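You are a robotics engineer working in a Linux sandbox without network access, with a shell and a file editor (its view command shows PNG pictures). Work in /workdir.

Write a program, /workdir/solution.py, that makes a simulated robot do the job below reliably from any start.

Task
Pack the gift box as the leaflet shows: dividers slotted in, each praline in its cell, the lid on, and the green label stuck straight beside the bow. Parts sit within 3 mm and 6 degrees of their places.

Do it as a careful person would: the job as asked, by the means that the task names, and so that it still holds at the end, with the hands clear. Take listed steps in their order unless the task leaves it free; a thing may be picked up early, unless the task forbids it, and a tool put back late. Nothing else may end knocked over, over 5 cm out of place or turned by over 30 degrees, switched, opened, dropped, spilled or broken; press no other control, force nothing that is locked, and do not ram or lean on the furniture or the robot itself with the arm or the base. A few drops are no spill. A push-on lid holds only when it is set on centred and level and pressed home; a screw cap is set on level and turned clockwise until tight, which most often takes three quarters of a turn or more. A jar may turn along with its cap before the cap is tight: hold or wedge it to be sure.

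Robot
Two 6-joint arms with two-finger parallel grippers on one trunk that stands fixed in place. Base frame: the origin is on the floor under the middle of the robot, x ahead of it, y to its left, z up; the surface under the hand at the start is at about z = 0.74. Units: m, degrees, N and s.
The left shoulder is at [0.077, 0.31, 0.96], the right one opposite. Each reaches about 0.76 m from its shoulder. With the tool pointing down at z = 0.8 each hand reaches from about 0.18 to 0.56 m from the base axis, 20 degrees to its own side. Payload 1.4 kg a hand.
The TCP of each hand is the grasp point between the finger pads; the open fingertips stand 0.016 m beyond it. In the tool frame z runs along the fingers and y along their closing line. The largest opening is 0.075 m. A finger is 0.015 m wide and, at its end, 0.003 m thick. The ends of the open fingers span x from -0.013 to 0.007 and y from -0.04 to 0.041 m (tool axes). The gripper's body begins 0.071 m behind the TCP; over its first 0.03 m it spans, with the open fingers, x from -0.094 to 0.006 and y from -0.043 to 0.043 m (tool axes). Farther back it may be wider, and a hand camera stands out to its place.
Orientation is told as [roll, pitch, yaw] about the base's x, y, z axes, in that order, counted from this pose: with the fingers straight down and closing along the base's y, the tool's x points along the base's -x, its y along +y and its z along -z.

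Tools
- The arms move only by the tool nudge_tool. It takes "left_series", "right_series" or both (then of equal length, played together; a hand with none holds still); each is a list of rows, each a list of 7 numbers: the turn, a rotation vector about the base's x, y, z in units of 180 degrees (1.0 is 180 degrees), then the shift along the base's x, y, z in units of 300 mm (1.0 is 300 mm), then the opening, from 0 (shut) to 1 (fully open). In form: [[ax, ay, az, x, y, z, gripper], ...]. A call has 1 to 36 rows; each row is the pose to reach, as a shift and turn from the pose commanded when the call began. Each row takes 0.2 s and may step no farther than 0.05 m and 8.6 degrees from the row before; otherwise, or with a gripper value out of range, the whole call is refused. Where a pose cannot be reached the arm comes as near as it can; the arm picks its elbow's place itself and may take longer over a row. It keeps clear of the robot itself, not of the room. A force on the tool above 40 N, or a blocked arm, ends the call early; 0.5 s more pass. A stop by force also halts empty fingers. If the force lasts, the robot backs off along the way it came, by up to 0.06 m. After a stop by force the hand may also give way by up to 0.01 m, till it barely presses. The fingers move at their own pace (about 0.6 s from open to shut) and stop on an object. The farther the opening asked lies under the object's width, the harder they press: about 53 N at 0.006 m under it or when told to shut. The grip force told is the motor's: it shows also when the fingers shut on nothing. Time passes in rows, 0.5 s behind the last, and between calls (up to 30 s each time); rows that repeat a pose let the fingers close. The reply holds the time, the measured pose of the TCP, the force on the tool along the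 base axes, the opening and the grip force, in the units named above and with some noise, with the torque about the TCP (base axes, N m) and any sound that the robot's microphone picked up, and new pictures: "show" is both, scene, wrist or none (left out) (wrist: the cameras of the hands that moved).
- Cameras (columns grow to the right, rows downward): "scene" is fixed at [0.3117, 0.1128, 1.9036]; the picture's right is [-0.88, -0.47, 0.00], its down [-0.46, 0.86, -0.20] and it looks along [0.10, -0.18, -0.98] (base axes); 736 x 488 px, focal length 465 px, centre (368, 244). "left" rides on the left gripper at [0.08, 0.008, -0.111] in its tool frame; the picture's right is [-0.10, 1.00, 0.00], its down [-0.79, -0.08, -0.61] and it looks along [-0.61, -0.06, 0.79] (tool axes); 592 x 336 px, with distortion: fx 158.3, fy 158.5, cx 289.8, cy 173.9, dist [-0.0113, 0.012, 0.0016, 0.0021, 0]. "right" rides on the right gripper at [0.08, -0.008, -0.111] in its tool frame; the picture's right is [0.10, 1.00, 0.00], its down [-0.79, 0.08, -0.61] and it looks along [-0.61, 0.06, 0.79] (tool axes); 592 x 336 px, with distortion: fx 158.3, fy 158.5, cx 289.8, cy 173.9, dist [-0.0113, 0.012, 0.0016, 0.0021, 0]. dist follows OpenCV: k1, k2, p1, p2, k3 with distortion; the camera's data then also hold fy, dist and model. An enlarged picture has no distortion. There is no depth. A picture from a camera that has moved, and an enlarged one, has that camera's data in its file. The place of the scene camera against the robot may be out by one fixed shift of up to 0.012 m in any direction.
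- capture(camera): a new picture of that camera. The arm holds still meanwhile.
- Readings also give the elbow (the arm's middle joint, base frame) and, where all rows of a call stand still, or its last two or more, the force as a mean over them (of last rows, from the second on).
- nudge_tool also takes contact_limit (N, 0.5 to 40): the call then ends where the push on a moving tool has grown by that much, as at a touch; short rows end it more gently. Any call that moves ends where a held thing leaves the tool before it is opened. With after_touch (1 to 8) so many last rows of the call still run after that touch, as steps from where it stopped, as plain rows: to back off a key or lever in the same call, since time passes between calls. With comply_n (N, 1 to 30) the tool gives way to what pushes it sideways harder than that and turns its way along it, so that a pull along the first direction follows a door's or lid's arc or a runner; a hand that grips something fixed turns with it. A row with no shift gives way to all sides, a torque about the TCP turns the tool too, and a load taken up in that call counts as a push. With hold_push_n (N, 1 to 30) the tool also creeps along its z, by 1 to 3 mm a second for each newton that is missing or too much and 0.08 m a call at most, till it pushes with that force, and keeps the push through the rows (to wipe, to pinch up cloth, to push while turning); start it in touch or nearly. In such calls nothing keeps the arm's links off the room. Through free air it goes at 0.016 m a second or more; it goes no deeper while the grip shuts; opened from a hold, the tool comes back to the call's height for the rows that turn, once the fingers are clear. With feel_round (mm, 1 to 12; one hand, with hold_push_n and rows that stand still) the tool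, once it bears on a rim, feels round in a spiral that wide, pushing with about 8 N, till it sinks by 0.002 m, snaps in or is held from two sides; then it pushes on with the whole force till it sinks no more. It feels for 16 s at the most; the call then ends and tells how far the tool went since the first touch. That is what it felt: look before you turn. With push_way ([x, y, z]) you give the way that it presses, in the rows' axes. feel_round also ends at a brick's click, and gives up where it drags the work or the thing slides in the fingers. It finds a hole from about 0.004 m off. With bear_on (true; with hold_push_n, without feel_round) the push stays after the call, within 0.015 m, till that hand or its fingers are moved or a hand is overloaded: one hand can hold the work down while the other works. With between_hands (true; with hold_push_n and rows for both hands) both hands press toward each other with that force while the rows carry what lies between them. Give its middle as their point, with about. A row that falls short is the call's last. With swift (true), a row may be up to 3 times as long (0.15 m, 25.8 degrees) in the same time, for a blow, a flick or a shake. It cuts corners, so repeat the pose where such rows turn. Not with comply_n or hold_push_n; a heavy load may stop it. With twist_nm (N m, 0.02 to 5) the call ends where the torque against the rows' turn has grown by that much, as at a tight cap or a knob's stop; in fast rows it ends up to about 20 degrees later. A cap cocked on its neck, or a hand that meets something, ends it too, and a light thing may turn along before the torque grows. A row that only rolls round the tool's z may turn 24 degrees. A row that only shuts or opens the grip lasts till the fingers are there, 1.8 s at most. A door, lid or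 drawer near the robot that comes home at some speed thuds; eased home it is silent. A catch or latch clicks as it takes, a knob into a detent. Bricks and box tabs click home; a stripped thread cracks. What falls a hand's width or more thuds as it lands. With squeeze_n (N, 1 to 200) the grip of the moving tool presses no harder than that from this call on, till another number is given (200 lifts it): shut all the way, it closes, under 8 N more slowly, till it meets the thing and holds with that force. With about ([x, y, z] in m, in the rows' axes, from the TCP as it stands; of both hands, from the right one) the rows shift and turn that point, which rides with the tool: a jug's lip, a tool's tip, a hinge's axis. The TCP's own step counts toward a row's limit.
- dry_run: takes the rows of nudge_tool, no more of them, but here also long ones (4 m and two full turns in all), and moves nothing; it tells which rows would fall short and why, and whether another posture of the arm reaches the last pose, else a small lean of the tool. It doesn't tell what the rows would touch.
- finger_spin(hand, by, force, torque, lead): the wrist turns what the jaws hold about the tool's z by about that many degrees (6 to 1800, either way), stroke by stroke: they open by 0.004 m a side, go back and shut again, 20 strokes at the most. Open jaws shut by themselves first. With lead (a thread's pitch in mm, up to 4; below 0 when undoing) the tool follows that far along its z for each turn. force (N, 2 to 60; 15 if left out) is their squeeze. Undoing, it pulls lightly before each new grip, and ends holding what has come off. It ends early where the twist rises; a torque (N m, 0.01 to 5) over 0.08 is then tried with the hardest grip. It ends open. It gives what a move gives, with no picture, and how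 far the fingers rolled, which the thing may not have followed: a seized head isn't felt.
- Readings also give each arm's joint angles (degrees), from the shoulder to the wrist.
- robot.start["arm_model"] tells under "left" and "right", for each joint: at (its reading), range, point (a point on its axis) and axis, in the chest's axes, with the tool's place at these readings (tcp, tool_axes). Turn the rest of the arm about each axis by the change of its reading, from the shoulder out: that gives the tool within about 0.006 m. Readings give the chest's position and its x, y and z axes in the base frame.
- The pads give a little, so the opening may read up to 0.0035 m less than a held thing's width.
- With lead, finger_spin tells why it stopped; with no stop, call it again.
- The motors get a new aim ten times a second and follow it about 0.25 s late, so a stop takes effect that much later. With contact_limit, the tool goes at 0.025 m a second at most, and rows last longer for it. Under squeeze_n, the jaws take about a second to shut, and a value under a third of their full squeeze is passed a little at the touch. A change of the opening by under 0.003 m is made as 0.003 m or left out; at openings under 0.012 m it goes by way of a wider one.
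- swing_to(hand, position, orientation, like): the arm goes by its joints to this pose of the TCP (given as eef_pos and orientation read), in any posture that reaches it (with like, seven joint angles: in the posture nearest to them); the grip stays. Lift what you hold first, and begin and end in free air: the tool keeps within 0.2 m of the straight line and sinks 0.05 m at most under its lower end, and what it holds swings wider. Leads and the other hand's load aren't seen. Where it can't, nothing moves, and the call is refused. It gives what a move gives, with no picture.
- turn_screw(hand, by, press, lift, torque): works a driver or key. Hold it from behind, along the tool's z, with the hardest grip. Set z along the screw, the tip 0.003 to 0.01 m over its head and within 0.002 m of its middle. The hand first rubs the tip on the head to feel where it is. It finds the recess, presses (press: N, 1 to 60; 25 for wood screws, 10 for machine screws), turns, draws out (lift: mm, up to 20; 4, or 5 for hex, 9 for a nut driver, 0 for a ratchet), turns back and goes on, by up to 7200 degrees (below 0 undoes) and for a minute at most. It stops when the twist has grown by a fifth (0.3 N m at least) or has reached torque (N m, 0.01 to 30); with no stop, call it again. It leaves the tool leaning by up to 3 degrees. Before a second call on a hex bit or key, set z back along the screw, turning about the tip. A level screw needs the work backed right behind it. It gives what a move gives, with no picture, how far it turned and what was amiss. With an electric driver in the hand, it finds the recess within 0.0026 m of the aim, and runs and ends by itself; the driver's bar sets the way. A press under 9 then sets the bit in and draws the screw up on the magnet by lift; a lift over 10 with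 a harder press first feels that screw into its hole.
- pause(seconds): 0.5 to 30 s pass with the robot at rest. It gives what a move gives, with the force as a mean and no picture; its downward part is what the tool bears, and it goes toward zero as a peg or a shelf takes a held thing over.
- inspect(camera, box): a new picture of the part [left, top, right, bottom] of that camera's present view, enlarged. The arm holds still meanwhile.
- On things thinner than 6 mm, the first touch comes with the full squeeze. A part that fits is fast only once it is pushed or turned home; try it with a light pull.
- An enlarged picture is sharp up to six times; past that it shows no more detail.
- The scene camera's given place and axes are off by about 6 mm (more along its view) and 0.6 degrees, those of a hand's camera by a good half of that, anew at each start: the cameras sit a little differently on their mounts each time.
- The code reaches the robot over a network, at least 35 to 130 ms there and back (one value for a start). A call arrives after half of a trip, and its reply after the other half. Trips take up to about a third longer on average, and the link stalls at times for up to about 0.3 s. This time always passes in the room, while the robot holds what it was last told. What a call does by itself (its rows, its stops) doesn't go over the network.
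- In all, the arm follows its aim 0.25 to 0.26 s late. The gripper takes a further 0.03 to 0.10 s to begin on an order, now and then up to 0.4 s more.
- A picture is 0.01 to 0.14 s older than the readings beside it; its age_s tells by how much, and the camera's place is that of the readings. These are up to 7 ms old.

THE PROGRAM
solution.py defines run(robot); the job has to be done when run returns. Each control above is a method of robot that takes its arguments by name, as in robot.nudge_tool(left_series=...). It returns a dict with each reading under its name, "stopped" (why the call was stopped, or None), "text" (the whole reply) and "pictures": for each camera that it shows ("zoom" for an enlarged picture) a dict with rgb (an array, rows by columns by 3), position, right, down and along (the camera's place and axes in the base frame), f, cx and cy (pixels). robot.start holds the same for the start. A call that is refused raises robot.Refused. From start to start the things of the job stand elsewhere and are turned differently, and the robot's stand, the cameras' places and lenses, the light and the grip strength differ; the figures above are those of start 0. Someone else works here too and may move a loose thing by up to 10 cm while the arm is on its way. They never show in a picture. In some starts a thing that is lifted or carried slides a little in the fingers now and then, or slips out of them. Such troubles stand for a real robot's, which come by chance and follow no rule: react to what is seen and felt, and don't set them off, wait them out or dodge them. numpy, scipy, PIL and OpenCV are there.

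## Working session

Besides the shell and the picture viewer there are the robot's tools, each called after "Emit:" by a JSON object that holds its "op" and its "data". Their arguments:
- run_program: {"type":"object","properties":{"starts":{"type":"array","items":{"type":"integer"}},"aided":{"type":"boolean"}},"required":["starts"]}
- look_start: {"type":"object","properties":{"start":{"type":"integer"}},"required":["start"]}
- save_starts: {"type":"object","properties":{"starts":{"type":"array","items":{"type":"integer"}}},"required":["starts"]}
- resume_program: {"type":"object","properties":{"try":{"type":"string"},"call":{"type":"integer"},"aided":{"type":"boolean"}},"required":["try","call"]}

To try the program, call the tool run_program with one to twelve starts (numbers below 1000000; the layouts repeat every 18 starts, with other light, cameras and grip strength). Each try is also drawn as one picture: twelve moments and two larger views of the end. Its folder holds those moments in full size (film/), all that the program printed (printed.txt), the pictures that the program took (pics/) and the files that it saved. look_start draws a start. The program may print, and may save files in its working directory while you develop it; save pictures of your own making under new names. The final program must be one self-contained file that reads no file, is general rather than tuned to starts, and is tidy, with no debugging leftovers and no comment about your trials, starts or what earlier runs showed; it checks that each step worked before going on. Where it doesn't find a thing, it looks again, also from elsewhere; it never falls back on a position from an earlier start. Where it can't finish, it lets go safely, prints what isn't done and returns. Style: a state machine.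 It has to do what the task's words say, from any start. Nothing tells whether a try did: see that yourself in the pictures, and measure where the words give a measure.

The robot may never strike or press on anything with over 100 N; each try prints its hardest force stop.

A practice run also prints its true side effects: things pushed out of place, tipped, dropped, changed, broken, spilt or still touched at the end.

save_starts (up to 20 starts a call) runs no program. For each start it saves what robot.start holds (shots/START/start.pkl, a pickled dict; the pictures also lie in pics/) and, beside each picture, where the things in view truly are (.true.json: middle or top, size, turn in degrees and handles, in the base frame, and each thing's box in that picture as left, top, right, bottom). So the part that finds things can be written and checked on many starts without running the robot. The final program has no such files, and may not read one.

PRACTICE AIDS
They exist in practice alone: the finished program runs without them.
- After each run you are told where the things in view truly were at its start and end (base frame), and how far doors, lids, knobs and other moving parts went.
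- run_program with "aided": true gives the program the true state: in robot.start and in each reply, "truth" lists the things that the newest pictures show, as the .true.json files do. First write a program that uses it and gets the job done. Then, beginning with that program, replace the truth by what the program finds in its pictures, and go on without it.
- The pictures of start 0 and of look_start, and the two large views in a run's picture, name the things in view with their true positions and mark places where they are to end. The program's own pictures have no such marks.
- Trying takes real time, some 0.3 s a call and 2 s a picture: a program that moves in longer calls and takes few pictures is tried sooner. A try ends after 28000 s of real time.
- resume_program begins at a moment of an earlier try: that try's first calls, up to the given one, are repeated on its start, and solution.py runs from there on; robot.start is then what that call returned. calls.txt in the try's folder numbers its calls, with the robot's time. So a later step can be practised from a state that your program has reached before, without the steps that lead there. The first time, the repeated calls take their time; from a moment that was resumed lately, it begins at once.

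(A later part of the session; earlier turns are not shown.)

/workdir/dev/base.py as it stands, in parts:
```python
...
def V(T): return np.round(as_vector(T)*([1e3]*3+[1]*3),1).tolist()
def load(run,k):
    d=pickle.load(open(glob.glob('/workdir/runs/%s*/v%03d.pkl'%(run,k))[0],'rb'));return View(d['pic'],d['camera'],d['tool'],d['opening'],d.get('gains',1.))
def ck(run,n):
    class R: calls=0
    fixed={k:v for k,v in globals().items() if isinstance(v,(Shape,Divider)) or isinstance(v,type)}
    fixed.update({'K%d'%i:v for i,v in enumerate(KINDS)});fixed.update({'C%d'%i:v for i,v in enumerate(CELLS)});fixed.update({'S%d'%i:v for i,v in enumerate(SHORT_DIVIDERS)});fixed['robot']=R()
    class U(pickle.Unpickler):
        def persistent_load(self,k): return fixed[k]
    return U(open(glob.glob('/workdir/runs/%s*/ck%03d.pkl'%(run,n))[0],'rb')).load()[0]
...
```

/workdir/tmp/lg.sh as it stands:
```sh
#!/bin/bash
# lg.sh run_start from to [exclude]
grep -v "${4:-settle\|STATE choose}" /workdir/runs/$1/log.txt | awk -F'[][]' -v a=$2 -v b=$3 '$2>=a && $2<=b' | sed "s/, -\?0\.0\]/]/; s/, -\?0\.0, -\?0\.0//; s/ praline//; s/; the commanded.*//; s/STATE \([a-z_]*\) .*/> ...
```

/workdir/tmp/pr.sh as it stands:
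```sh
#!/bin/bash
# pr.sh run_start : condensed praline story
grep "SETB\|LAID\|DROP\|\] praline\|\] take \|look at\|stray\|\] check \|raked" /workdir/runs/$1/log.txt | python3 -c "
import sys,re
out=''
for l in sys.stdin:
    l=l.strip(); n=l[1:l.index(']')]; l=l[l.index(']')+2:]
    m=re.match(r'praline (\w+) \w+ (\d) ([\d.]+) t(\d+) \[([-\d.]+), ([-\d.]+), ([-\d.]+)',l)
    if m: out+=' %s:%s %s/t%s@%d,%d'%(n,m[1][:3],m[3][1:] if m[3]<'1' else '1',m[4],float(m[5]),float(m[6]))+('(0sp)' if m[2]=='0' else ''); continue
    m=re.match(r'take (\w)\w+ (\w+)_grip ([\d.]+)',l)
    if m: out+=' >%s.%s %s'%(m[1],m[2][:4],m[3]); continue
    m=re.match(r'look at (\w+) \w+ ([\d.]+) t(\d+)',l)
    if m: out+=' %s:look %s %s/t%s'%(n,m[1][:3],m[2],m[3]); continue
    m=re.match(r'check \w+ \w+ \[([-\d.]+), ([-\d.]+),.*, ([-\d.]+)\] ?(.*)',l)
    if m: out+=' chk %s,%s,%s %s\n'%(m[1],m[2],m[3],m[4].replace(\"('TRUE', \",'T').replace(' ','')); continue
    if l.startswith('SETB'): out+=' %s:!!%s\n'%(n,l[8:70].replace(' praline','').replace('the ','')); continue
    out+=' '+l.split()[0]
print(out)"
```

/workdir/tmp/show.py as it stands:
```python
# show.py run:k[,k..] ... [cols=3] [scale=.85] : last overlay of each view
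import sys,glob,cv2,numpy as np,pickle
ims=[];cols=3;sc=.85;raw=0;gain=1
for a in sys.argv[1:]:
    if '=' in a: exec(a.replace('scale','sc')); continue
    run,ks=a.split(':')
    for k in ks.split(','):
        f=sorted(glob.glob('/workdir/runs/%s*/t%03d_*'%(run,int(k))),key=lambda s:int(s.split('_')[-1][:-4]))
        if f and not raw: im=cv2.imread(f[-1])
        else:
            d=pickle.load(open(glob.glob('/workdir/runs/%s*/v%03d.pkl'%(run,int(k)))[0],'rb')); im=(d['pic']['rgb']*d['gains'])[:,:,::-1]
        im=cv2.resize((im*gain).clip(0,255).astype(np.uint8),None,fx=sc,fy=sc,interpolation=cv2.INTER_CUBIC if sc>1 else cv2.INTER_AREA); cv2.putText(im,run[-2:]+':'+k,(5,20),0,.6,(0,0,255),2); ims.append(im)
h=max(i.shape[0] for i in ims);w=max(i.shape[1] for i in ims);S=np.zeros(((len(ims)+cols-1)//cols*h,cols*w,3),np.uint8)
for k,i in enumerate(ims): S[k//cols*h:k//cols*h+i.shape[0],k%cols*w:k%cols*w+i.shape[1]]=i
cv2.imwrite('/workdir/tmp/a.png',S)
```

```bash
cd /workdir && cat src/c_vision.py
```

```text
# ---------------------------------------------------------------------------- pictures

# Ranges of log(red / green), log(blue / green), lightness against the picture's bright parts and log(red / blue).
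COLOURS = {
    "any": ((-9, 9), (-9, 9), (-1, 9)),
    "hand": ((-0.25, 0.25), (-0.5, 0.3), (-1, 0.55)),
    "reddish": ((0.33, 9), (-0.5, 0.4)),
    "maroon": ((0.3, 9), (-0.11, 0.4), (-1, 0.65)),
    "lining": ((0.74, 9), (-0.3, 0.4), (-1, 0.3)),
    "veiled": ((0.12, 9), (-0.12, 0.4), (-1, 0.62)),
    "gold": ((0.0, 0.5), (-9, -0.68)),
    "wood": ((0.2, 0.62), (-0.68, -0.24)),
    "label": ((-9, -0.38), (-9, -0.7)),
    "dark": ((0.07, 0.3), (-0.27, 0.0), (-1, 0.38)),
    "milk": ((0.2, 0.46), (-0.46, -0.19), (0.12, 0.62)),
    "brown": ((0.18, 0.7), (-0.6, -0.03)),
    "cream": ((-0.03, 0.11), (-0.3, -0.12), (0.55, 9)),
    "ivory": ((-0.03, 0.11), (-0.34, -0.12), (0.5, 9), (0.215, 9)),
    "pink": ((0.3, 0.75), (-0.04, 0.25), (0.36, 9)),
    "green": ((-0.42, -0.15), (-0.8, -0.35)),
    "red": ((1.05, 9), (-9, 9)),
}


class View:
    """An undistorted picture with its camera's pose and soft masks of the parts' colours."""

    def __init__(self, picture, camera=None, tool=None, opening=FULL_OPENING, gains=1.0):
        self.rgb = (picture["rgb"] * gains).astype(np.float32)
        self.size = np.array(self.rgb.shape[1::-1])
        self.focal = picture["f"]
        self.centre = np.array([picture["cx"], picture["cy"]]) - 0.5
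        self.camera = stated_camera(picture) if camera is None else camera
        self.tool, self.opening = tool, opening
        NOTE_VIEW(self, picture, gains)  #DEV
        soft = cv2.GaussianBlur(self.rgb, (0, 0), 0.8) + 4
        self.u, self.v = np.log(soft[..., 0] / soft[..., 1]), np.log(soft[..., 2] / soft[..., 1])
        self.light = soft.mean(2) / np.percentile(soft[::4, ::4].mean(2), 90)
        self.warmth = cv2.GaussianBlur(self.u - self.v, (0, 0), 1.2)
        self.masks = {}

    def pixels(self, seen):
        return seen[..., :2] / np.maximum(seen[..., 2:], 1e-3) * self.focal + self.centre

    def project(self, points):
        return self.pixels(apply(inv(self.camera), points))

    def holds(self, pixels, border=0):
        return ((pixels >= border) & (pixels <= self.size - 1 - border)).all(-1)

    @staticmethod
    def sample(image, pixels):
        pixels = pixels.astype(np.float32)
        return cv2.remap(image, pixels[..., 0], pixels[..., 1], cv2.INTER_LINEAR)

    def mask(self, name):
        """A colour's soft mask; 'not a b' is whatever shows neither colour."""
        if name not in self.masks:
            first, *others = name.split()
            self.masks[name] = (np.prod([1 - self.mask(other) for other in others], axis=0)
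                                if first == "not" else self.tinted(COLOURS[first]))
        return self.masks[name]

    def tinted(self, ranges):
        """How well each pixel lies within a colour's ranges."""
        mask = 1.0
        for image, (low, high), soft in zip((self.u, self.v, self.light, self.warmth), ranges, (0.03, 0.03, 0.03, 0.01)):
            mask = mask * ramp(image, low - soft, low + soft) * ramp(-image, -high - soft, -high + soft)
        return mask

    @cached_property
    def clear(self):
        """What the camera's own hand does not hide."""
        clear = np.ones(self.rgb.shape[:2], np.float32)
        for body in hand_bodies(self.opening) if self.tool is not None else ():
            cv2.fillConvexPoly(clear, cv2.convexHull(self.project(apply(self.tool, body)).astype(np.int32)), 0)
        return cv2.erode(clear, np.ones((9, 9)))


def stated_camera(picture):
    left, _, right = np.linalg.svd(np.array([picture["right"], picture["down"], picture["along"]]).T)
    camera = pose(picture["position"])
    camera[:3, :3] = left @ right
    return camera


def edge(start, end, inward, step=0.002, trim=0.002):
    """Rows of (point, direction, way to the inside) along a straight edge of a model."""
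    start, end = np.array(start, float), np.array(end, float)
    length, direction = norm(end - start), unit(end - start)
    along = np.linspace(trim, length - trim, max(1, int(length / step)))[:, None]
    return np.hstack([start + along * direction, np.tile([*direction, *inward], (len(along), 1))])


def outline(corners, eye, step=0.002):
    """The edges that bound a convex body as seen from the eye."""
    middle = corners.mean(0)
    forward = unit(middle - eye)
    across = np.linalg.svd(forward[None])[2][1:]
    flat = (corners - eye) @ across.T / ((corners - eye) @ forward)[:, None]
    ring = corners[cv2.convexHull(flat.astype(np.float32), returnPoints=False).ravel()]
    return np.vstack([edge(a, b, middle - a, step, min(step, norm(b - a)) / 2)
                      for a, b in zip(ring, np.roll(ring, 1, axis=0))])


def find_steps(view, pixels, normals, inside, outside, reach):
    """Along each normal, the place where the inside colour gives way to the outside one."""
    offsets = np.arange(-reach - 4, reach + 4.01, 0.5)
    lines = pixels[:, None] + normals[:, None] * offsets[:, None]
    count, rows = len(offsets) - 16, np.arange(len(pixels))

    def moved(values, by):
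        return values[:, 8 + by:8 + by + count]
    inner, outer, colours = (view.sample(image, lines) for image in (inside, outside, view.rgb))
    match = np.minimum(moved(inner, -6) + moved(inner, -4), moved(outer, 4) + moved(outer, 6)) / 2
    contrast = norm(moved(colours, 2) - moved(colours, -2), axis=2)
    score = (match > 0.5) * match * contrast / (contrast + 15) * (1 - 0.3 * np.abs(offsets[8:-8]) / reach)
    best = score.argmax(1)
    profile = colours[rows[:, None], best[:, None] + np.arange(3, 14)]
    change = profile[:, -1] - profile[:, 0]
    slope = np.maximum((np.diff(profile, axis=1) * change[:, None]).sum(2), 0) ** 2
    offset = offsets[best + 8] + slope @ (np.arange(10) / 2 - 2.25) / (slope.sum(1) + 1e-9)
    found = pixels + normals * offset[:, None]
    return found, (score[rows, best] > 0) & view.holds(found, 4) & (norm(change, axis=1) > 8)


@dataclass(eq=False)
class Fit:
    pose: np.ndarray
    covariance: np.ndarray
    hits: int
    share: float
    merit: float = 0.0


def as_vector(frame):
    return np.r_[frame[:3, 3], rotation_vector(frame)]


def track(view, model, guess, spread, reaches=(16, 8, 4, 2, 2), start=None, roughness=0.0):
    """Fits a model's edges to a picture, given a guess with this spread in its own axes.

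    model(eye) lists (edge rows, inside colour, outside colour) as seen from the eye.
    The true edges may stray from the model's by the roughness.
    """
    prior = inv(view.camera) @ guess
    tolerance = max(0.9, roughness * view.focal / max(prior[2, 3], 0.05))
    seen, stiffness = prior if start is None else inv(view.camera) @ start, np.diag(1 / np.square(spread))
    for reach in reaches:
        matches, total = [], 0
        for rows, inside, outside in model(inv(seen)[:3, 3]):
            pixels, ahead, inward = (view.pixels(apply(seen, rows[:, :3] + 1e-4 * step))
                                     for step in (0, rows[:, 3:6], unit(rows[:, 6:9])))
            normals = unit(ahead - pixels)[:, ::-1] * [1, -1]
            normals *= np.sign(((pixels - inward) * normals).sum(1))[:, None]
            found, good = find_steps(view, pixels, normals, view.mask(inside), view.mask(outside), max(reach, 1.5 * tolerance))
            shown = view.holds(pixels, 4) & (view.sample(view.clear, pixels[None])[0] > 0.5)
            matches.append(np.hstack([rows[:, :3], found, normals])[good & shown])
            total += shown.sum()
        points, found, normals = np.split(np.vstack(matches), [3, 5], axis=1)
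        for turn in range(6):
            scale = max(tolerance - 0.5, 0.4 * reach / 2 ** turn, reach / 10)
            moved = apply(seen, points)
            misses = ((view.pixels(moved) - found) * normals).sum(1)
            by_shift = np.c_[normals, -(normals * moved[:, :2]).sum(1) / moved[:, 2]]
            by_shift = by_shift * (view.focal / moved[:, 2:]) @ seen[:3, :3]
            slopes = np.c_[by_shift, np.radians(np.cross(points, by_shift))]
            weights = 1 / (1 + (misses / scale) ** 2) ** 2 / (6 * scale ** 2)
            curvature = slopes.T @ (slopes * weights[:, None]) + stiffness
            step = np.linalg.solve(curvature, slopes.T @ (weights * misses) + stiffness @ as_vector(inv(prior) @ seen))
            seen = seen @ pose(-step[:3], -step[3:])
    hits = int((np.abs(misses) < tolerance).sum())
    TRACE(view, points, found, misses, seen)  #DEV
    return Fit(view.camera @ seen, inv(curvature), hits, hits / max(total, 20))


def search(view, pattern, area, yaws, cell=0.003):
    """Where a flat pattern shows best on the table: (score, pose).

    The pattern lists (colour, height, weight, region(x, y)); area is (x0, x1, y0, y1).
    """
    radius, layers = pattern
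    x, y = np.meshgrid(np.arange(area[0] - radius, area[1] + radius, cell),
                       np.arange(area[2] - radius, area[3] + radius, cell), indexing="ij")
    maps = []
    for colour, height, _, _ in layers:
        pixels = view.project(np.stack([x, y, np.full_like(x, TABLE + height)], -1))
        maps.append(view.sample(view.mask(colour) * view.clear, pixels))
    steps = np.arange(-int(radius / cell), int(radius / cell) + 1) * cell
    u, v = np.meshgrid(steps, steps, indexing="ij")
    scores = []
    for yaw in np.radians(yaws):
        local = u * np.cos(yaw) + v * np.sin(yaw), v * np.cos(yaw) - u * np.sin(yaw)
        regions = [region(*local).astype(np.float32) for _, _, _, region in layers]
        scores.append(sum(cv2.filter2D(image, -1, region * layer[2] / region.sum())
                          for image, region, layer in zip(maps, regions, layers)))
    scores = np.array(scores) * ((x >= area[0]) & (x <= area[1]) & (y >= area[2]) & (y <= area[3]))
    way, i, j = np.unravel_index(scores.argmax(), scores.shape)
    return float(scores.max()), pose((x[i, j], y[i, j], TABLE), UP * yaws[way])


def spots(view, rings, height, area, cell=0.003):
    """Round things at this height above the table: (score, position) of each one.

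    rings lists (colour, radius, weight); they are circles that face the camera.
    """
    x, y = np.meshgrid(np.arange(area[0], area[1], cell), np.arange(area[2], area[3], cell), indexing="ij")
    seen = apply(inv(view.camera), np.stack([x, y, np.full_like(x, TABLE + height)], -1)).astype(np.float32)
    right = unit(np.cross(seen, [0, 1, 0]))
    down = unit(np.cross(seen, right))
    score = 0
    for colour, radius, weight in rings:
        mask = view.mask(colour) * view.clear
        for angle in np.radians(np.arange(0, 360, 40)):
            pixels = view.pixels(seen + radius * (np.cos(angle) * right + np.sin(angle) * down))
            score = score + view.sample(mask, pixels) * weight / 9
    score = cv2.GaussianBlur(score, (0, 0), 0.5) * view.holds(view.pixels(seen), 8) * (seen[..., 2] > 0.05)
    found = []
    while score.max() > 0.55:
        k = np.unravel_index(score.argmax(), score.shape)
        near = np.hypot(x - x[k], y - y[k]) < 0.024
        peak = near * np.maximum(score - 0.8 * score[k], 0)
        found.append((float(score[k]), np.array([np.average(x, weights=peak), np.average(y, weights=peak), TABLE])))
        score[near] = 0
    return found


def within(length, width, x0=0.0, y0=0.0):
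    return lambda x, y: (np.abs(x - x0) <= length / 2) & (np.abs(y - y0) <= width / 2)


def band(length, width, thickness):
    outer, inner = within(length, width), within(length - 2 * thickness, width - 2 * thickness)
    return lambda x, y: outer(x, y) & ~inner(x, y)


def around(point, radius):
    return point[0] - radius, point[0] + radius, point[1] - radius, point[1] + radius
```

```bash
cd /workdir && python3 tmp/show.py 039_start118:27,680,682,684,687,689 cols=3 scale=.85 raw=1 gain=1.3; python3 - <<'E'
import pickle,glob
for k in (640,650,660,670,680,682,684,689):
    f=sorted(glob.glob('/workdir/runs/039_start118/truth%03d.pkl'%k))
    if f:
        t=pickle.load(open(f[0],'rb')); print(k,[(x['name'],x['centre'],x['yaw'],x['tilt']) for x in t if 'lid' in x['name']], len(t))
E
```

```text
640 [] 16
650 [] 16
660 [] 16
670 [] 16
680 [] 16
682 [] 16
684 [] 16
689 [] 16
```

View /workdir/tmp/a.png

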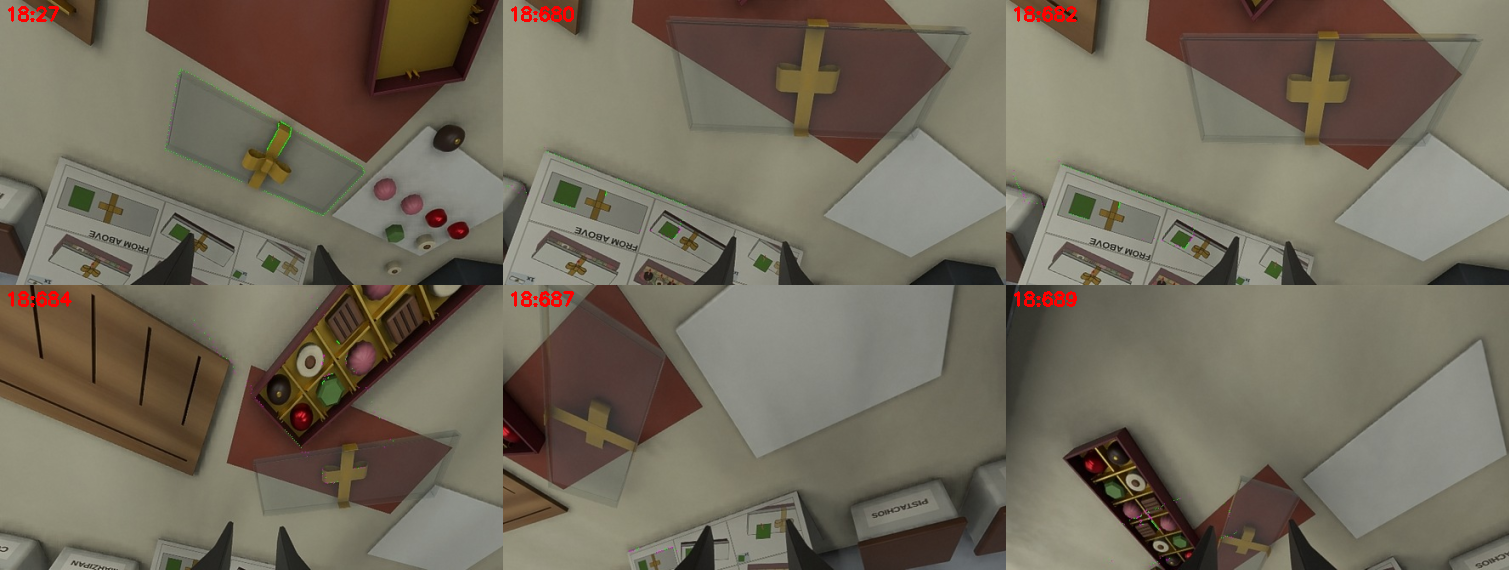

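```bash
cd /workdir && tmp/pr.sh 039_start118 | tail -5; grep STATE runs/039_start118/log.txt | awk '$4>1200 && $4<1500' | cut -c1-60; ls runs/039_start118/film | head -30
```

```text
 785:!!lid is not to be seen
 801:!!lid is not to be seen
 817:!!lid is not to be seen
 833:!!lid is not to be seen

[540] STATE choose 1202.5 1150
[540] STATE take_praline 1202.5 1150
[547] STATE choose 1219.4 1158
[547] STATE stage_praline 1219.4 1158
[551] STATE choose 1228.2 1163
[551] STATE take_praline 1228.2 1163
[559] STATE choose 1247.1 1172
[559] STATE place_praline 1247.1 1172
[571] STATE check_praline 1266.7 1186
[574] STATE choose 1270.0 1188
[574] STATE take_praline 1270.0 1188
[582] STATE choose 1291.2 1198
[582] STATE stage_praline 1291.2 1199
[586] STATE choose 1300.8 1204
[586] STATE take_praline 1300.8 1204
[591] STATE choose 1315.2 1211
[591] STATE place_praline 1315.2 1211
[603] STATE check_praline 1334.6 1227
[606] STATE choose 1338.4 1231
[606] STATE take_praline 1338.4 1231
[612] STATE choose 1355.9 1245
[612] STATE stage_praline 1355.9 1245
[616] STATE choose 1367.5 1253
[616] STATE take_praline 1367.5 1253
[624] STATE choose 1387.5 1268
[624] STATE place_praline 1387.5 1268
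[637] STATE check_praline 1407.8 1284
[640] STATE choose 1411.6 1288
[640] STATE take_praline 1411.6 1288
[651] STATE choose 1437.3 1304
[651] STATE stage_praline 1437.3 1304
[655] STATE choose 1448.8 1314
[655] STATE take_praline 1448.8 1314
[667] STATE choose 1475.3 1342
[667] STATE place_praline 1475.3 1342
[675] STATE check_praline 1489.1 1355
[678] STATE choose 1493.2 1359
[678] STATE take_lid 1493.2 1359
00_0s.png
01_63s.png
02_128s.png
03_201s.png
04_322s.png
05_499s.png
06_776s.png
07_1016s.png
08_1251s.png
09_1466s.png
10_1824s.png
11_2143s.png
```

```bash
cd /workdir && python3 tmp/show.py 039_start118:682,684 cols=2 scale=1.4 raw=1 gain=1.5
```

```text
(no output)
```

View /workdir/tmp/a.png

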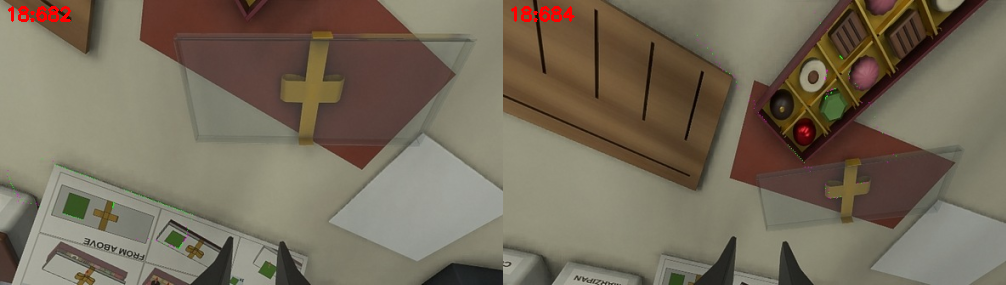

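```bash
cd /workdir && W=140 tmp/lg.sh 039_start118 574 660 "measure box\|pinch\|opened\|release\|in hand\|look at" | cut -c1-140; ls runs/039_start118/v5[7-9]* runs/039_start118/v6[0-6]* | xargs -n1 basename | tr '\n' ' '
```

```text
[574] check red dome [-1.2, -0.0, 1.6] 
[574] >choose
[574] >take_praline
[577] pink fluted 1 1.00 t0 [552.4, 92.5, 743.0, 0.1, -0.1]
[577] take left fetch_grip 0.07 [-2.9, 1.2, 24.0, 31.7, 162.2, -4.2]
[578]   settle [ 0.3  -0.87 -3.15] [ 0.17  0.   -0.16]
[579]   settle [ 0.19 -1.41  2.86] [-0.16 -0.3  -0.12]
[580]   settle [-1.08  0.41 -0.47] [-0.05 -0.02 -0.02]
[581]   settle [-0.19 -0.19 -1.42] [-0.16 -0.3  -0.12]
[582] >choose
[582] >stage_praline
[582] stage [310.0, 30.0, 740.0, -25.1] (np.float64(0.0), np.int64(15))
[586] >choose
[586] >take_praline
[589] pink fluted 1 0.99 t0 [310.2, 32.8, 739.8, -0.0, -0.2, -24.9]
[589] take right packing_grip 0.03 [-0.8, -3.0, 29.0, -102.0, 132.9, 13.4]
[590]   settle [ 0.75 -0.26 -1.05] [ 0.12 -0.11 -0.26]
[591] >choose
[591] >place_praline
[594]   settle [ 4.02  2.36 -4.66] [0.2  0.11 0.37]
[595]   settle [1.43 0.82 2.56] [ 0.03  0.27 -0.09]
[596]   settle [ 0.51 -0.49  1.36] [-0.4   0.56 -0.15]
[597]   settle [-0.81  0.02 -1.78] [0.06 0.06 0.15]
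[598]   settle [-0.56  0.22  0.27] [-0.04 -0.12 -0.1 ]
[599]   settle [-0.46  0.42  0.15] [ 0.06 -0.16 -0.1 ]
[600]   settle [-0.67  0.62  0.07] [ 0.1  -0.07  0.03]
[601]   settle [-0.18 -0.14 -0.02] [ 0.12 -0.07  0.12]
[603] >check_praline
[606] check pink fluted [-0.7, 0.2, 0.5] ('TRUE', [-1.4, -0.1], 0, -14)
[606] >choose
[606] >take_praline
[609] white nut 1 0.84 t0 [681.1, 273.0, 738.3, 0.1, 0.8]
[609] take left fetch_grip 0.58 [-6.9, 0.3, 23.5, 2.7, 145.0, -0.8]
[610]   settle [-1.33 -0.52 -5.51] [ 0.15  0.45 -0.29]
[611]   settle [-0.42 -0.04  0.34] [ 0.15  0.15 -0.19]
[612] >choose
[612] >stage_praline
[612] stage [310.0, 30.0, 740.0, -45.1] (np.float64(0.05000000000000001), np.int64(35))
[616] >choose
[616] >take_praline
[619] white nut 1 0.90 t0 [314.1, 36.5, 739.7, -0.1, 0.3, -45.0]
[619] take right packing_grip 0.04 [0.8, -3.0, 29.0, -134.8, 103.5, 17.8]
[620]   settle [-1.49  0.85 -2.23] [0.07 0.05 0.26]
[621]   settle [-1.69  0.36 -1.8 ] [-0.02  0.1   0.16]
[622]   settle [-1.3   0.08 -1.5 ] [-0.02  0.1   0.16]
[623]   settle [-0.11  0.79 -1.39] [ 0.2  -0.13  0.13]
[624] >choose
[624] >place_praline
[627]   settle [ 2.41  2.61 -3.04] [ 0.49 -0.39 -0.37]
[628]   settle [0.95 0.86 0.3 ] [ 0.34 -0.29  0.23]
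[629]   settle [-1.16 -0.66  0.16] [-0.1   0.21  0.02]
[630]   settle [-0.84  0.03  0.31] [0.04 0.04 0.09]
[631]   settle [-0.03  0.82 -0.07] [ 0.28 -0.17 -0.04]
[632]   settle [-1.15 -1.07 -0.25] [-0.13  0.12 -0.  ]
[633]   settle [0.07 0.62 0.12] [ 0.24 -0.26  0.03]
[634]   settle [-0.32  0.79  0.04] [ 0.15 -0.22  0.14]
[635]   settle [-0.32  0.79  0.04] [ 0.15 -0.22  0.14]
[637] >check_praline
[640] check white nut [0.6, 1.5, -3.3] ('TRUE', [-0.2, -0.2], 0, 4)
[640] >choose
[640] >take_praline
[643] green pistachio 1 0.97 t0 [733.1, 132.5, 737.7, 0.4, 0.7, 29.1]
[645] green pistachio 1 0.98 t1 [734.5, 132.3, 738.0, 0.2, 1.0, 29.1]
[645] take left fetch_grip 1.59 [-8.0, 4.6, 21.9, 33.9, 126.4, -15.8]
[646]   settle [-1.45  0.32 -3.14] [-0.04  0.21  0.04]
[647]   settle [1.1  0.45 4.53] [-0.22 -0.59  0.11]
[648]   settle [ -6.84   1.46 -16.01] [ 0.49  1.33 -0.05]
[649]   settle [0.46 0.17 3.02] [ 0.08  0.02 -0.01]
[650]   settle [ 1.05 -0.43  0.87] [-0.04 -0.28 -0.06]
[651] >choose
[651] >stage_praline
[651] stage [310.0, 30.0, 740.0, -32.2] (np.float64(0.08750000000000013), np.int64(50))
[655] >choose
[655] >take_praline
[658] green pistachio 1 0.93 t0 [316.2, 36.1, 738.9, 0.5, -0.3, 27.4]
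[660] green pistachio 1 0.95 t4 [315.2, 36.1, 740.0, 3.9, 4.6, -152.3]
v573.pkl v574.pkl v577.pkl v589.pkl v593.pkl v594.pkl v605.pkl v606.pkl v609.pkl v619.pkl v626.pkl v627.pkl v639.pkl v640.pkl v643.pkl v645.pkl v658.pkl v660.pkl v662.pkl v669.pkl 
```

```bash
cd /workdir && python3 - <<'E'
exec(open('/workdir/dev/base.py').read())
job=ck('039_start118',640); job=job[0] if isinstance(job,tuple) else job
print({k.name:V(v) for k,v in job.known.items()})
for k in range(640,660):
    try:
        t=pickle.load(open('/workdir/runs/039_start118/truth%03d.pkl'%k,'rb')); print(k,[(x['name'],x['centre'],x['yaw'],x['tilt']) for x in t if 'lid' in x['name']])
    except Exception as e: pass
E
sed -n '640,660p' runs/039_start118/calls.txt | cut -c1-200; ls runs/039_start118/pics | tail -60 | tr '\n' ' '; cat src/b_arm.py
```

```text
{'box': [350.3, -137.5, 742.3, 0.8, 0.1, 155.5], 'rack': [483.6, -392.4, 733.4, -0.3, 0.9, -6.6], 'lid': [596.9, -69.6, 737.5, 0.0, 0.0, -87.8], 'label': [578.9, 405.5, 815.6, 0.0, 0.0, 18.3]}
640 []
641 []
642 []
643 []
644 []
645 []
646 []
647 []
648 []
649 []
650 []
651 []
652 []
653 []
654 []
655 []
656 []
657 []
658 []
659 []
640 1411.9 s inspect
641 1417.3 s nudge_tool
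642 1422.3 s nudge_tool
643 1422.3 s inspect
644 1425.4 s nudge_tool
645 1425.5 s inspect
646 1428.7 s nudge_tool
647 1430.4 s nudge_tool
648 1432.0 s nudge_tool
649 1433.6 s nudge_tool
650 1435.1 s nudge_tool
651 1437.3 s nudge_tool
652 1444.3 s nudge_tool
653 1445.9 s nudge_tool
654 1446.8 s nudge_tool
655 1448.8 s nudge_tool
656 1454.2 s nudge_tool
657 1459.1 s nudge_tool
658 1459.1 s inspect
659 1461.8 s nudge_tool
660 1461.8 s inspect
805_zoom.json 805_zoom.png 807_zoom.json 807_zoom.png 809_zoom.json 809_zoom.png 812_zoom.json 812_zoom.png 814_zoom.json 814_zoom.png 822_zoom.json 822_zoom.png 824_zoom.json 824_zoom.png 826_zoom.json 826_zoom.png 829_zoom.json 829_zoom.png 831_zoom.json 831_zoom.png 838_zoom.json 838_zoom.png 840_zoom.json 840_zoom.png 842_zoom.json 842_zoom.png 846_zoom.json 846_zoom.png 848_zoom.json 848_zoom.png 855_zoom.json 855_zoom.png 857_zoom.json 857_zoom.png 859_zoom.json 859_zoom.png 862_zoom.json 862_zoom.png 864_zoom.json 864_zoom.png 872_zoom.json 872_zoom.png 874_zoom.json 874_zoom.png 876_zoom.json 876_zoom.png 879_zoom.json 879_zoom.png 881_zoom.json 881_zoom.png 888_zoom.json 888_zoom.png 890_zoom.json 890_zoom.png 892_zoom.json 892_zoom.png 895_zoom.json 895_zoom.png 898_zoom.json 898_zoom.png 
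# ---------------------------------------------------------------------------- the arms

FINGERS_DOWN = rot_y(180)
FULL_OPENING, LEAST_OPENING = 0.075, 0.0035
FINGERTIP = 0.016
# A finger's cross-sections along the tool's z: (z, x of its slanted edge, thickness).
FINGER_SECTIONS = np.array([(FINGERTIP, -0.005, 0.003), (-0.009, -0.029, 0.008),
                            (-0.03, -0.052, 0.017), (-0.068, -0.094, 0.027)])
UPPER_ARM, FOREARM, WRIST = 0.264, (0.245, 0.06), 0.074
WRIST_TO_TCP = shift(0.1663, 0, -0.044) @ rot_y(90)
TCP_TO_WRIST = inv(WRIST_TO_TCP)
JOINT_LOW = np.array([-148, -88, 22, -88, 2, -118.0])
JOINT_HIGH = np.array([173, 118, 175, 88, 178, 118.0])
COMFORT = np.array([20, 20, 40, 20, 20, 20.0])
FRICTION_BAND = np.array([0.3, 1.15, 0.75, 0.62, 0.65, 0.6])
ALL_BUT_ELBOW, SMOOTH_JOINTS = [0, 1, 3, 4, 5], [0, 3, 4, 5]


class Kinematics:
    """Closed-form model of one arm; side is 1 for the left and -1 for the right one."""

    def __init__(self, side, displacement=0.0):
        self.side = side
        self.shoulder = np.array([0.06, 0.3 * side, 0.96]) + displacement

    def forward(self, q):
        s = self.side
        return (pose(self.shoulder, (0, 0, -s * q[0])) @ pose((0.02, 0, 0), (0, q[1], 0))
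                @ pose((0, 0, UPPER_ARM), (0, q[2] - 90, 0))
                @ pose((FOREARM[0], 0, FOREARM[1]), (0, q[3], 0))
                @ pose((WRIST, 0, 0), (0, 0, s * (q[4] - 90))) @ rot_x(-s * q[5]) @ WRIST_TO_TCP)

    def inverse(self, tool):
        wrist = tool @ TCP_TO_WRIST
        x, y, z = (wrist[:3, 3] - self.shoulder).tolist()
        azimuth = heading((x, y))
        m = (rot_z(-azimuth) @ wrist).tolist()
        pitch = math.atan2(-m[2][0], m[0][0])
        swing, roll = heading((math.hypot(m[0][0], m[2][0]), m[1][0])), heading((m[1][1], -m[1][2]))
        out, rise = math.hypot(x, y) - 0.02 - WRIST * math.cos(pitch), z + WRIST * math.sin(pitch)
        a, b, d = UPPER_ARM, math.hypot(*FOREARM), math.hypot(out, rise)
        bend, lift = (math.degrees(math.acos(max(-1, min(cosine, 1))))
                      for cosine in ((d * d - a * a - b * b) / (2 * a * b), (a * a + d * d - b * b) / (2 * a * d)))
        upper, elbow = 90 - heading((out, rise)) - lift, bend + heading(FOREARM)
        return np.array([-self.side * azimuth, upper, elbow, math.degrees(pitch) - upper - elbow + 90,
                         90 + self.side * swing, -self.side * roll])

    def nearest(self, tool, q, free, height_weight=1.0):
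        """Joint angles that put the TCP at the tool's position, moving only the free joints."""
        def miss(angles):
            now = self.forward(angles)
            return np.r_[(tool[:3, 3] - now[:3, 3]) * [1e3, 1e3, 1e3 * height_weight],
                         rotation_vector(tool @ inv(now)) * [0.3, 0.3, 1.5]]
        q = q.copy()
        for _ in range(2):
            error = miss(q)
            slopes = np.array([error - miss(q + 0.01 * np.eye(6)[j]) for j in free]).T / 0.01
            q[free] += np.linalg.lstsq(slopes, error, rcond=None)[0]
        return q

    def strain(self, tool):
        """What it costs to hold this pose: nothing while all joints are well within their range."""
        q = self.inverse(tool)
        margins = np.minimum(q - JOINT_LOW, JOINT_HIGH - q)
        return np.inf if margins.min() < 2 else float(np.square(np.maximum(1 - margins / COMFORT, 0)).sum())

    def line(self, start, end, step):
        distance, angle = gap(start, end)
        count = int(max(distance / step, angle / 6)) + 1
        return [np.clip(self.inverse(blend(start, end, (k + 1) / count)), JOINT_LOW, JOINT_HIGH)
                for k in range(count)]

    def azimuth(self, point):
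        return heading(np.asarray(point)[:2] - self.shoulder[:2])

    def radius(self, point):
        return norm(np.asarray(point)[:2] - self.shoulder[:2])


class Arm:
    """Moves one arm. Each joint is led by its friction band, so that it stops where it should.

    Poses and joint angles are the readings corrected by the joints' calibrated offsets.
    """

    def __init__(self, robot, readings, name):
        self.robot, self.readings, self.name = robot, readings, name
        self.stated = self.model = Kinematics(1 if name == "left" else -1)
        self.offsets, self.calibrated = np.zeros(6), False
        if "pictures" not in readings or name not in readings["pictures"]: return  #DEV
        self.command = self.reading
        self.lens = readings["pictures"][name]
        self.stated_mount = self.mount = inv(self.reading) @ stated_camera(self.lens)
        self.gains = np.ones(3)
        self.grip = min(1.0, self.opening / FULL_OPENING)
        self.lead = {1: FRICTION_BAND.copy(), -1: -FRICTION_BAND}

    @property
    def reading(self):
        roll, pitch, yaw = self.readings[self.name + "_orientation"]
        return at(self.readings[self.name + "_eef_pos"],
                  rot_z(yaw) @ rot_y(pitch) @ rot_x(roll) @ FINGERS_DOWN)

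    @property
    def joints(self):
        return self.stated.inverse(self.reading) + self.offsets

    @property
    def pose(self):
        return self.model.forward(self.joints)

    @property
    def opening(self):
        return self.readings[self.name + "_opening"]

    @property
    def slack(self):
        """The command's offset at which no joint is pushed either way."""
        return (self.lead[1] + self.lead[-1]) / 2

    def send(self, commands, **options):
        """Plays commanded poses, split up to fit the row limits."""
        poses, last = [], self.command
        for target in commands:
            distance, angle = gap(last, target)
            count = int(max(distance / 0.048, angle / 8.3)) + 1
            poses += [blend(last, target, (k + 1) / count) for k in range(count)]
            last = target
        for first in range(0, len(poses), 36):
            part = poses[first:first + 36]
            rows = [[*rotation_vector(p @ inv(self.command)) / 180,
                     *(p[:3, 3] - self.command[:3, 3]) / 0.3, self.grip] for p in part]
            reply = self.robot.nudge_tool(**{self.name + "_series": np.array(rows).tolist()}, **options)
            self.readings.update(reply)
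            self.command = part[-1]
            if reply["stopped"]:
                self.command = self.reading
                self.lead = {1: FRICTION_BAND.copy(), -1: -FRICTION_BAND}
                raise Setback(reply["stopped"])
            if "out of reach" in reply["text"]:
                self.command = self.reading
                self.anchor()
                if gap(self.reading, poses[-1])[0] > 0.03:
                    raise Setback("the %s hand does not get to its place" % self.name)
                break

    def follow(self, path, free=True):
        """Follows a path of joint angles and eases off. In free air it learns from where it came to rest."""
        last, way, commands = self.joints, np.zeros(6), []
        for q in path:
            moving = np.abs(q - last) > 0.06
            way = np.where(moving, np.sign(q - last), way)
            last = np.where(moving, q, last)
            leads = np.where(way > 0, self.lead[1], np.where(way < 0, self.lead[-1], self.slack))
            commands.append(last + leads)
        commands += [commands[-1]] * 2 + [last + self.slack]
        self.send([self.stated.forward(np.clip(q - self.offsets, JOINT_LOW, JOINT_HIGH)) for q in commands])
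        lesson = np.clip(0.5 * (last - self.joints), -0.25, 0.25) * free
        for sign in (1, -1):
            learned = self.lead[sign] + np.where(way == sign, lesson, 0)
            self.lead[sign] = sign * np.clip(sign * learned, 0.4 * FRICTION_BAND, 1.9 * FRICTION_BAND)

    def line(self, *targets, step=0.03, free=True):
        """Moves the TCP along straight lines, at most step metres per row."""
        stops = (self.pose, *targets)
        self.follow([q for a, b in zip(stops, targets) for q in self.model.line(a, b, step)], free)

    def creep(self, target, step=0.003):
        """A short, slow and exact move. The elbow, which sticks and jumps, stays as it is."""
        start, q, path = self.pose, self.joints, []
        count = int(gap(start, target)[0] / step) + 1
        for k in range(count):
            q = self.model.nearest(blend(start, target, (k + 1) / count), q, ALL_BUT_ELBOW)
            path.append(q)
        self.follow(path)

    def settle(self, target, sideways=0.0005, height=0.0015, tries=8):
        """Repeats small corrections, each with the smoothest joints that can make it, ever less strictly."""
        for count in range(tries):
            ease = 1 + max(count - 2, 0) / 3
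            off = target[:3, 3] - self.pose[:3, 3]
            turn = rotation_vector(target @ inv(self.pose))
            LOG("  settle", off * 1e3, turn)  #DEV
            if norm(turn[:2]) > 1.3 * ease or norm(off) > 0.008:
                self.line(target, step=0.01)
            elif max(abs(off[2]) / height, norm(off[:2]) / sideways, abs(turn[2]) / 0.3) > ease:
                smooth = self.model.nearest(target, self.joints, SMOOTH_JOINTS, 0.05)
                if abs(self.model.forward(smooth)[2, 3] - target[2, 3]) < height * ease:
                    self.follow([smooth])
                else:
                    self.creep(target)
            else:
                break

    def swing(self, target):
        """Goes by the joints, in free air."""
        joints = self.model.inverse(target) - self.offsets
        command = self.stated.forward(joints)
        turn = command @ inv(FINGERS_DOWN)
        angles = np.degrees([np.arctan2(turn[2, 1], turn[2, 2]), -np.arcsin(turn[2, 0]),
                             np.arctan2(turn[1, 0], turn[0, 0])])
        self.readings.update(self.robot.swing_to(
            hand=self.name, position=command[:3, 3].tolist(), orientation=angles.tolist(),
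            like=np.insert(joints, 2, 0).tolist()))
        self.command = command

    def anchor(self):
        """A stop shifts the commands of both arms. A swing on the spot gives this one a known command."""
        with suppress(self.robot.Refused):
            self.swing(self.pose)

    def open_to(self, width, **options):
        self.grip = float(np.clip(width / FULL_OPENING, 0, 1))
        self.send([self.command], **options)

    def close(self, force=200):
        """Shuts the fingers and returns the width at which they stop."""
        self.open_to(0, squeeze_n=force)
        return self.opening

    def facing(self, point, tilt, turn=0.0):
        """The tool at a point, leaning away from the shoulder and rolled round its own axis."""
        return at(point, rot_z(self.model.azimuth(point)) @ rot_y(-tilt) @ rot_z(turn) @ FINGERS_DOWN)

    def look(self, points, border=0.01):
        """An enlarged picture of the hand camera that takes in these points."""
        seen = apply(inv(self.pose @ self.mount), points).reshape(-1, 3)
        depth = np.maximum(seen[:, 2:], 0.05)
        pixels = seen[:, :2] / depth * self.lens["f"] + [self.lens["cx"], self.lens["cy"]]
        size, margin = np.array(self.lens["rgb"].shape[1::-1]), border * self.lens["f"] / depth
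        low, high = (pixels - margin).min(0), (pixels + margin).max(0)
        half = size / 2 * np.clip(((high - low) / size).max(), 1 / 5, 0.9)
        middle = np.clip((low + high) / 2, half, size - half)
        box = np.r_[middle - half, middle + half].round().astype(int).tolist()
        picture = self.robot.inspect(camera=self.name, box=box)["pictures"]["zoom"]
        joints = self.stated.inverse(stated_camera(picture) @ inv(self.stated_mount)) + self.offsets
        tool = self.model.forward(joints)
        return View(picture, tool @ self.mount, tool, self.opening, self.gains)
```

```bash
cd /workdir && cat src/f_room.py
```

```text
# ---------------------------------------------------------------------------- keeping clear


@dataclass
class Solid:
    """An upright block with rounded vertical edges that stands on its frame's origin."""
    frame: np.ndarray
    size: tuple
    radius: float = 0.0

    def distance(self, points):
        local = (points - self.frame[:3, 3]) @ self.frame[:3, :3]
        flat = np.abs(local[:, :2]) - np.array(self.size[:2]) / 2 + self.radius
        beside = norm(np.maximum(flat, 0), axis=1) + np.minimum(flat.max(1), 0) - self.radius
        above = local[:, 2] - self.size[2]
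        return np.hypot(np.maximum(beside, 0), np.maximum(above, 0)) + np.minimum(np.maximum(beside, above), 0)


TABLE_TOP = Solid(shift(z=TABLE), (9, 9, 0))
ROBOT_BASE = Solid(shift(z=TABLE), (0.36, 0.85, 0.128))


@lru_cache(maxsize=None)
def hand_spheres(opening):
    """The hand as rows of (x, y, z, radius) in the tool's frame."""
    depths, backs, thicknesses = FINGER_SECTIONS[::-1].T
    rows = []
    for z in (FINGERTIP, 0.011, 0.006, 0.0, -0.008, -0.018, -0.03, -0.048, -0.068):
        back, thickness = np.interp(z, depths, backs), np.interp(z, depths, thicknesses)
        for x in np.linspace(0.006, back, 3 + int(-back / 0.012)):
            rows += [(x, side * (opening / 2 + y), z, 0) for side in (-1, 1) for y in (0, thickness)]
    rows += [(x, y, -0.086, 0.016) for x in (-0.08, -0.044, -0.008) for y in (-0.03, 0, 0.03)]
    rows += [(-0.044, 0, z, 0.04) for z in (-0.13, -0.17, -0.21)]
    rows += [(x, 0, -0.121, 0.008) for x in (0.02, 0.04, 0.06)] + [(0.088, 0, -0.121, 0.019)]
    return np.array(rows)


def clearance(tool, spheres, solids):
    points = apply(tool, spheres[:, :3])
    return min((solid.distance(points) - spheres[:, 3]).min() for solid in solids)


def crowding(room, wanted):
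    """What it costs to have less room than wanted; touching is out of the question."""
    return np.inf if room < 0.0005 else 4 * max(1 - room / wanted, 0) ** 2


def best_of(options, cost, slack=0.0):
    """The lowest total cost, to within the slack, and its choice.

    An option is (base cost, *choice), and cost(*choice) adds to it.
    """
    lowest, best = np.inf, None
    for base, *choice in sorted(options, key=lambda option: option[0]):
        if base + slack >= lowest:
            break
        total = base + cost(*choice)
        if total < lowest:
            lowest, best = total, choice
    return lowest, best


def cheapest(options, cost, what, slack=0.0):
    best = best_of(options, cost, slack)[1]
    if best is None:
        raise Setback("there is no way to " + what)
    return best[0] if len(best) == 1 else best


def box_walls(box):
    walls = [(shift(y=side * (BOX_WIDTH - WALL) / 2), (BOX_LENGTH, WALL, BOX_HEIGHT)) for side in (-1, 1)]
    walls += [(shift(x=side * (BOX_LENGTH - WALL) / 2), (WALL, BOX_WIDTH, BOX_HEIGHT)) for side in (-1, 1)]
    return [Solid(box @ frame, size) for frame, size in walls]


def footprint(thing, frame=np.eye(4), step=0.02):
    """Points all over the underside of a thing, as spheres without a radius."""
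    xs, ys = (np.linspace(-side / 2, side / 2, 2 + int(side / step)) for side in thing.size[:2])
    return np.pad(apply(frame, [(x, y, 0.002) for x in xs for y in ys]), ((0, 0), (0, 1)))


def plate_grip(along, depth, tilt, turn):
    """The tool on an upright plate that runs along x, with the fingers' lowest corner at this height."""
    lean = rot_z(turn) @ rot_y(-tilt) @ FINGERS_DOWN @ shift(z=-FINGERTIP)
    return shift(along, 0, depth + 0.006 * abs(np.sin(np.radians(tilt)))) @ lean


def label_grip(pitch):
    """The tool on the label's free end, with the fingers sloping down to it at this angle."""
    return shift(0.012 - LABEL_LENGTH / 2) @ rot_y(pitch - 90) @ rot_z(90) @ FINGERS_DOWN @ shift(z=-FINGERTIP)


def round_grip(direction, tilt, height):
    """The tool round an upright axis, with the fingers' lowest corner at this height."""
    lean = rot_z(direction) @ rot_y(-tilt) @ FINGERS_DOWN @ shift(z=0.004 - FINGERTIP)
    return shift(z=height - apply(lean, [(0.006, 0, FINGERTIP), (-0.005, 0, FINGERTIP)])[:, 2].min()) @ lean


def hook_grip(direction, tilt, roll, beyond):
    """The shut fingers, lying flat, with their tips this far beyond a praline's axis and just under its top."""
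    return rot_z(direction) @ shift(beyond, 0, 0.016) @ rot_y(-tilt) @ rot_z(roll) @ FINGERS_DOWN @ shift(z=-FINGERTIP)
```

```bash
cd /workdir && python3 tmp/show.py cols=4 scale=.64 raw=1 gain=1.4 039_start118:573,577,593,605,609,626,639,643,645,658,669,677
```

```text
(no output)
```

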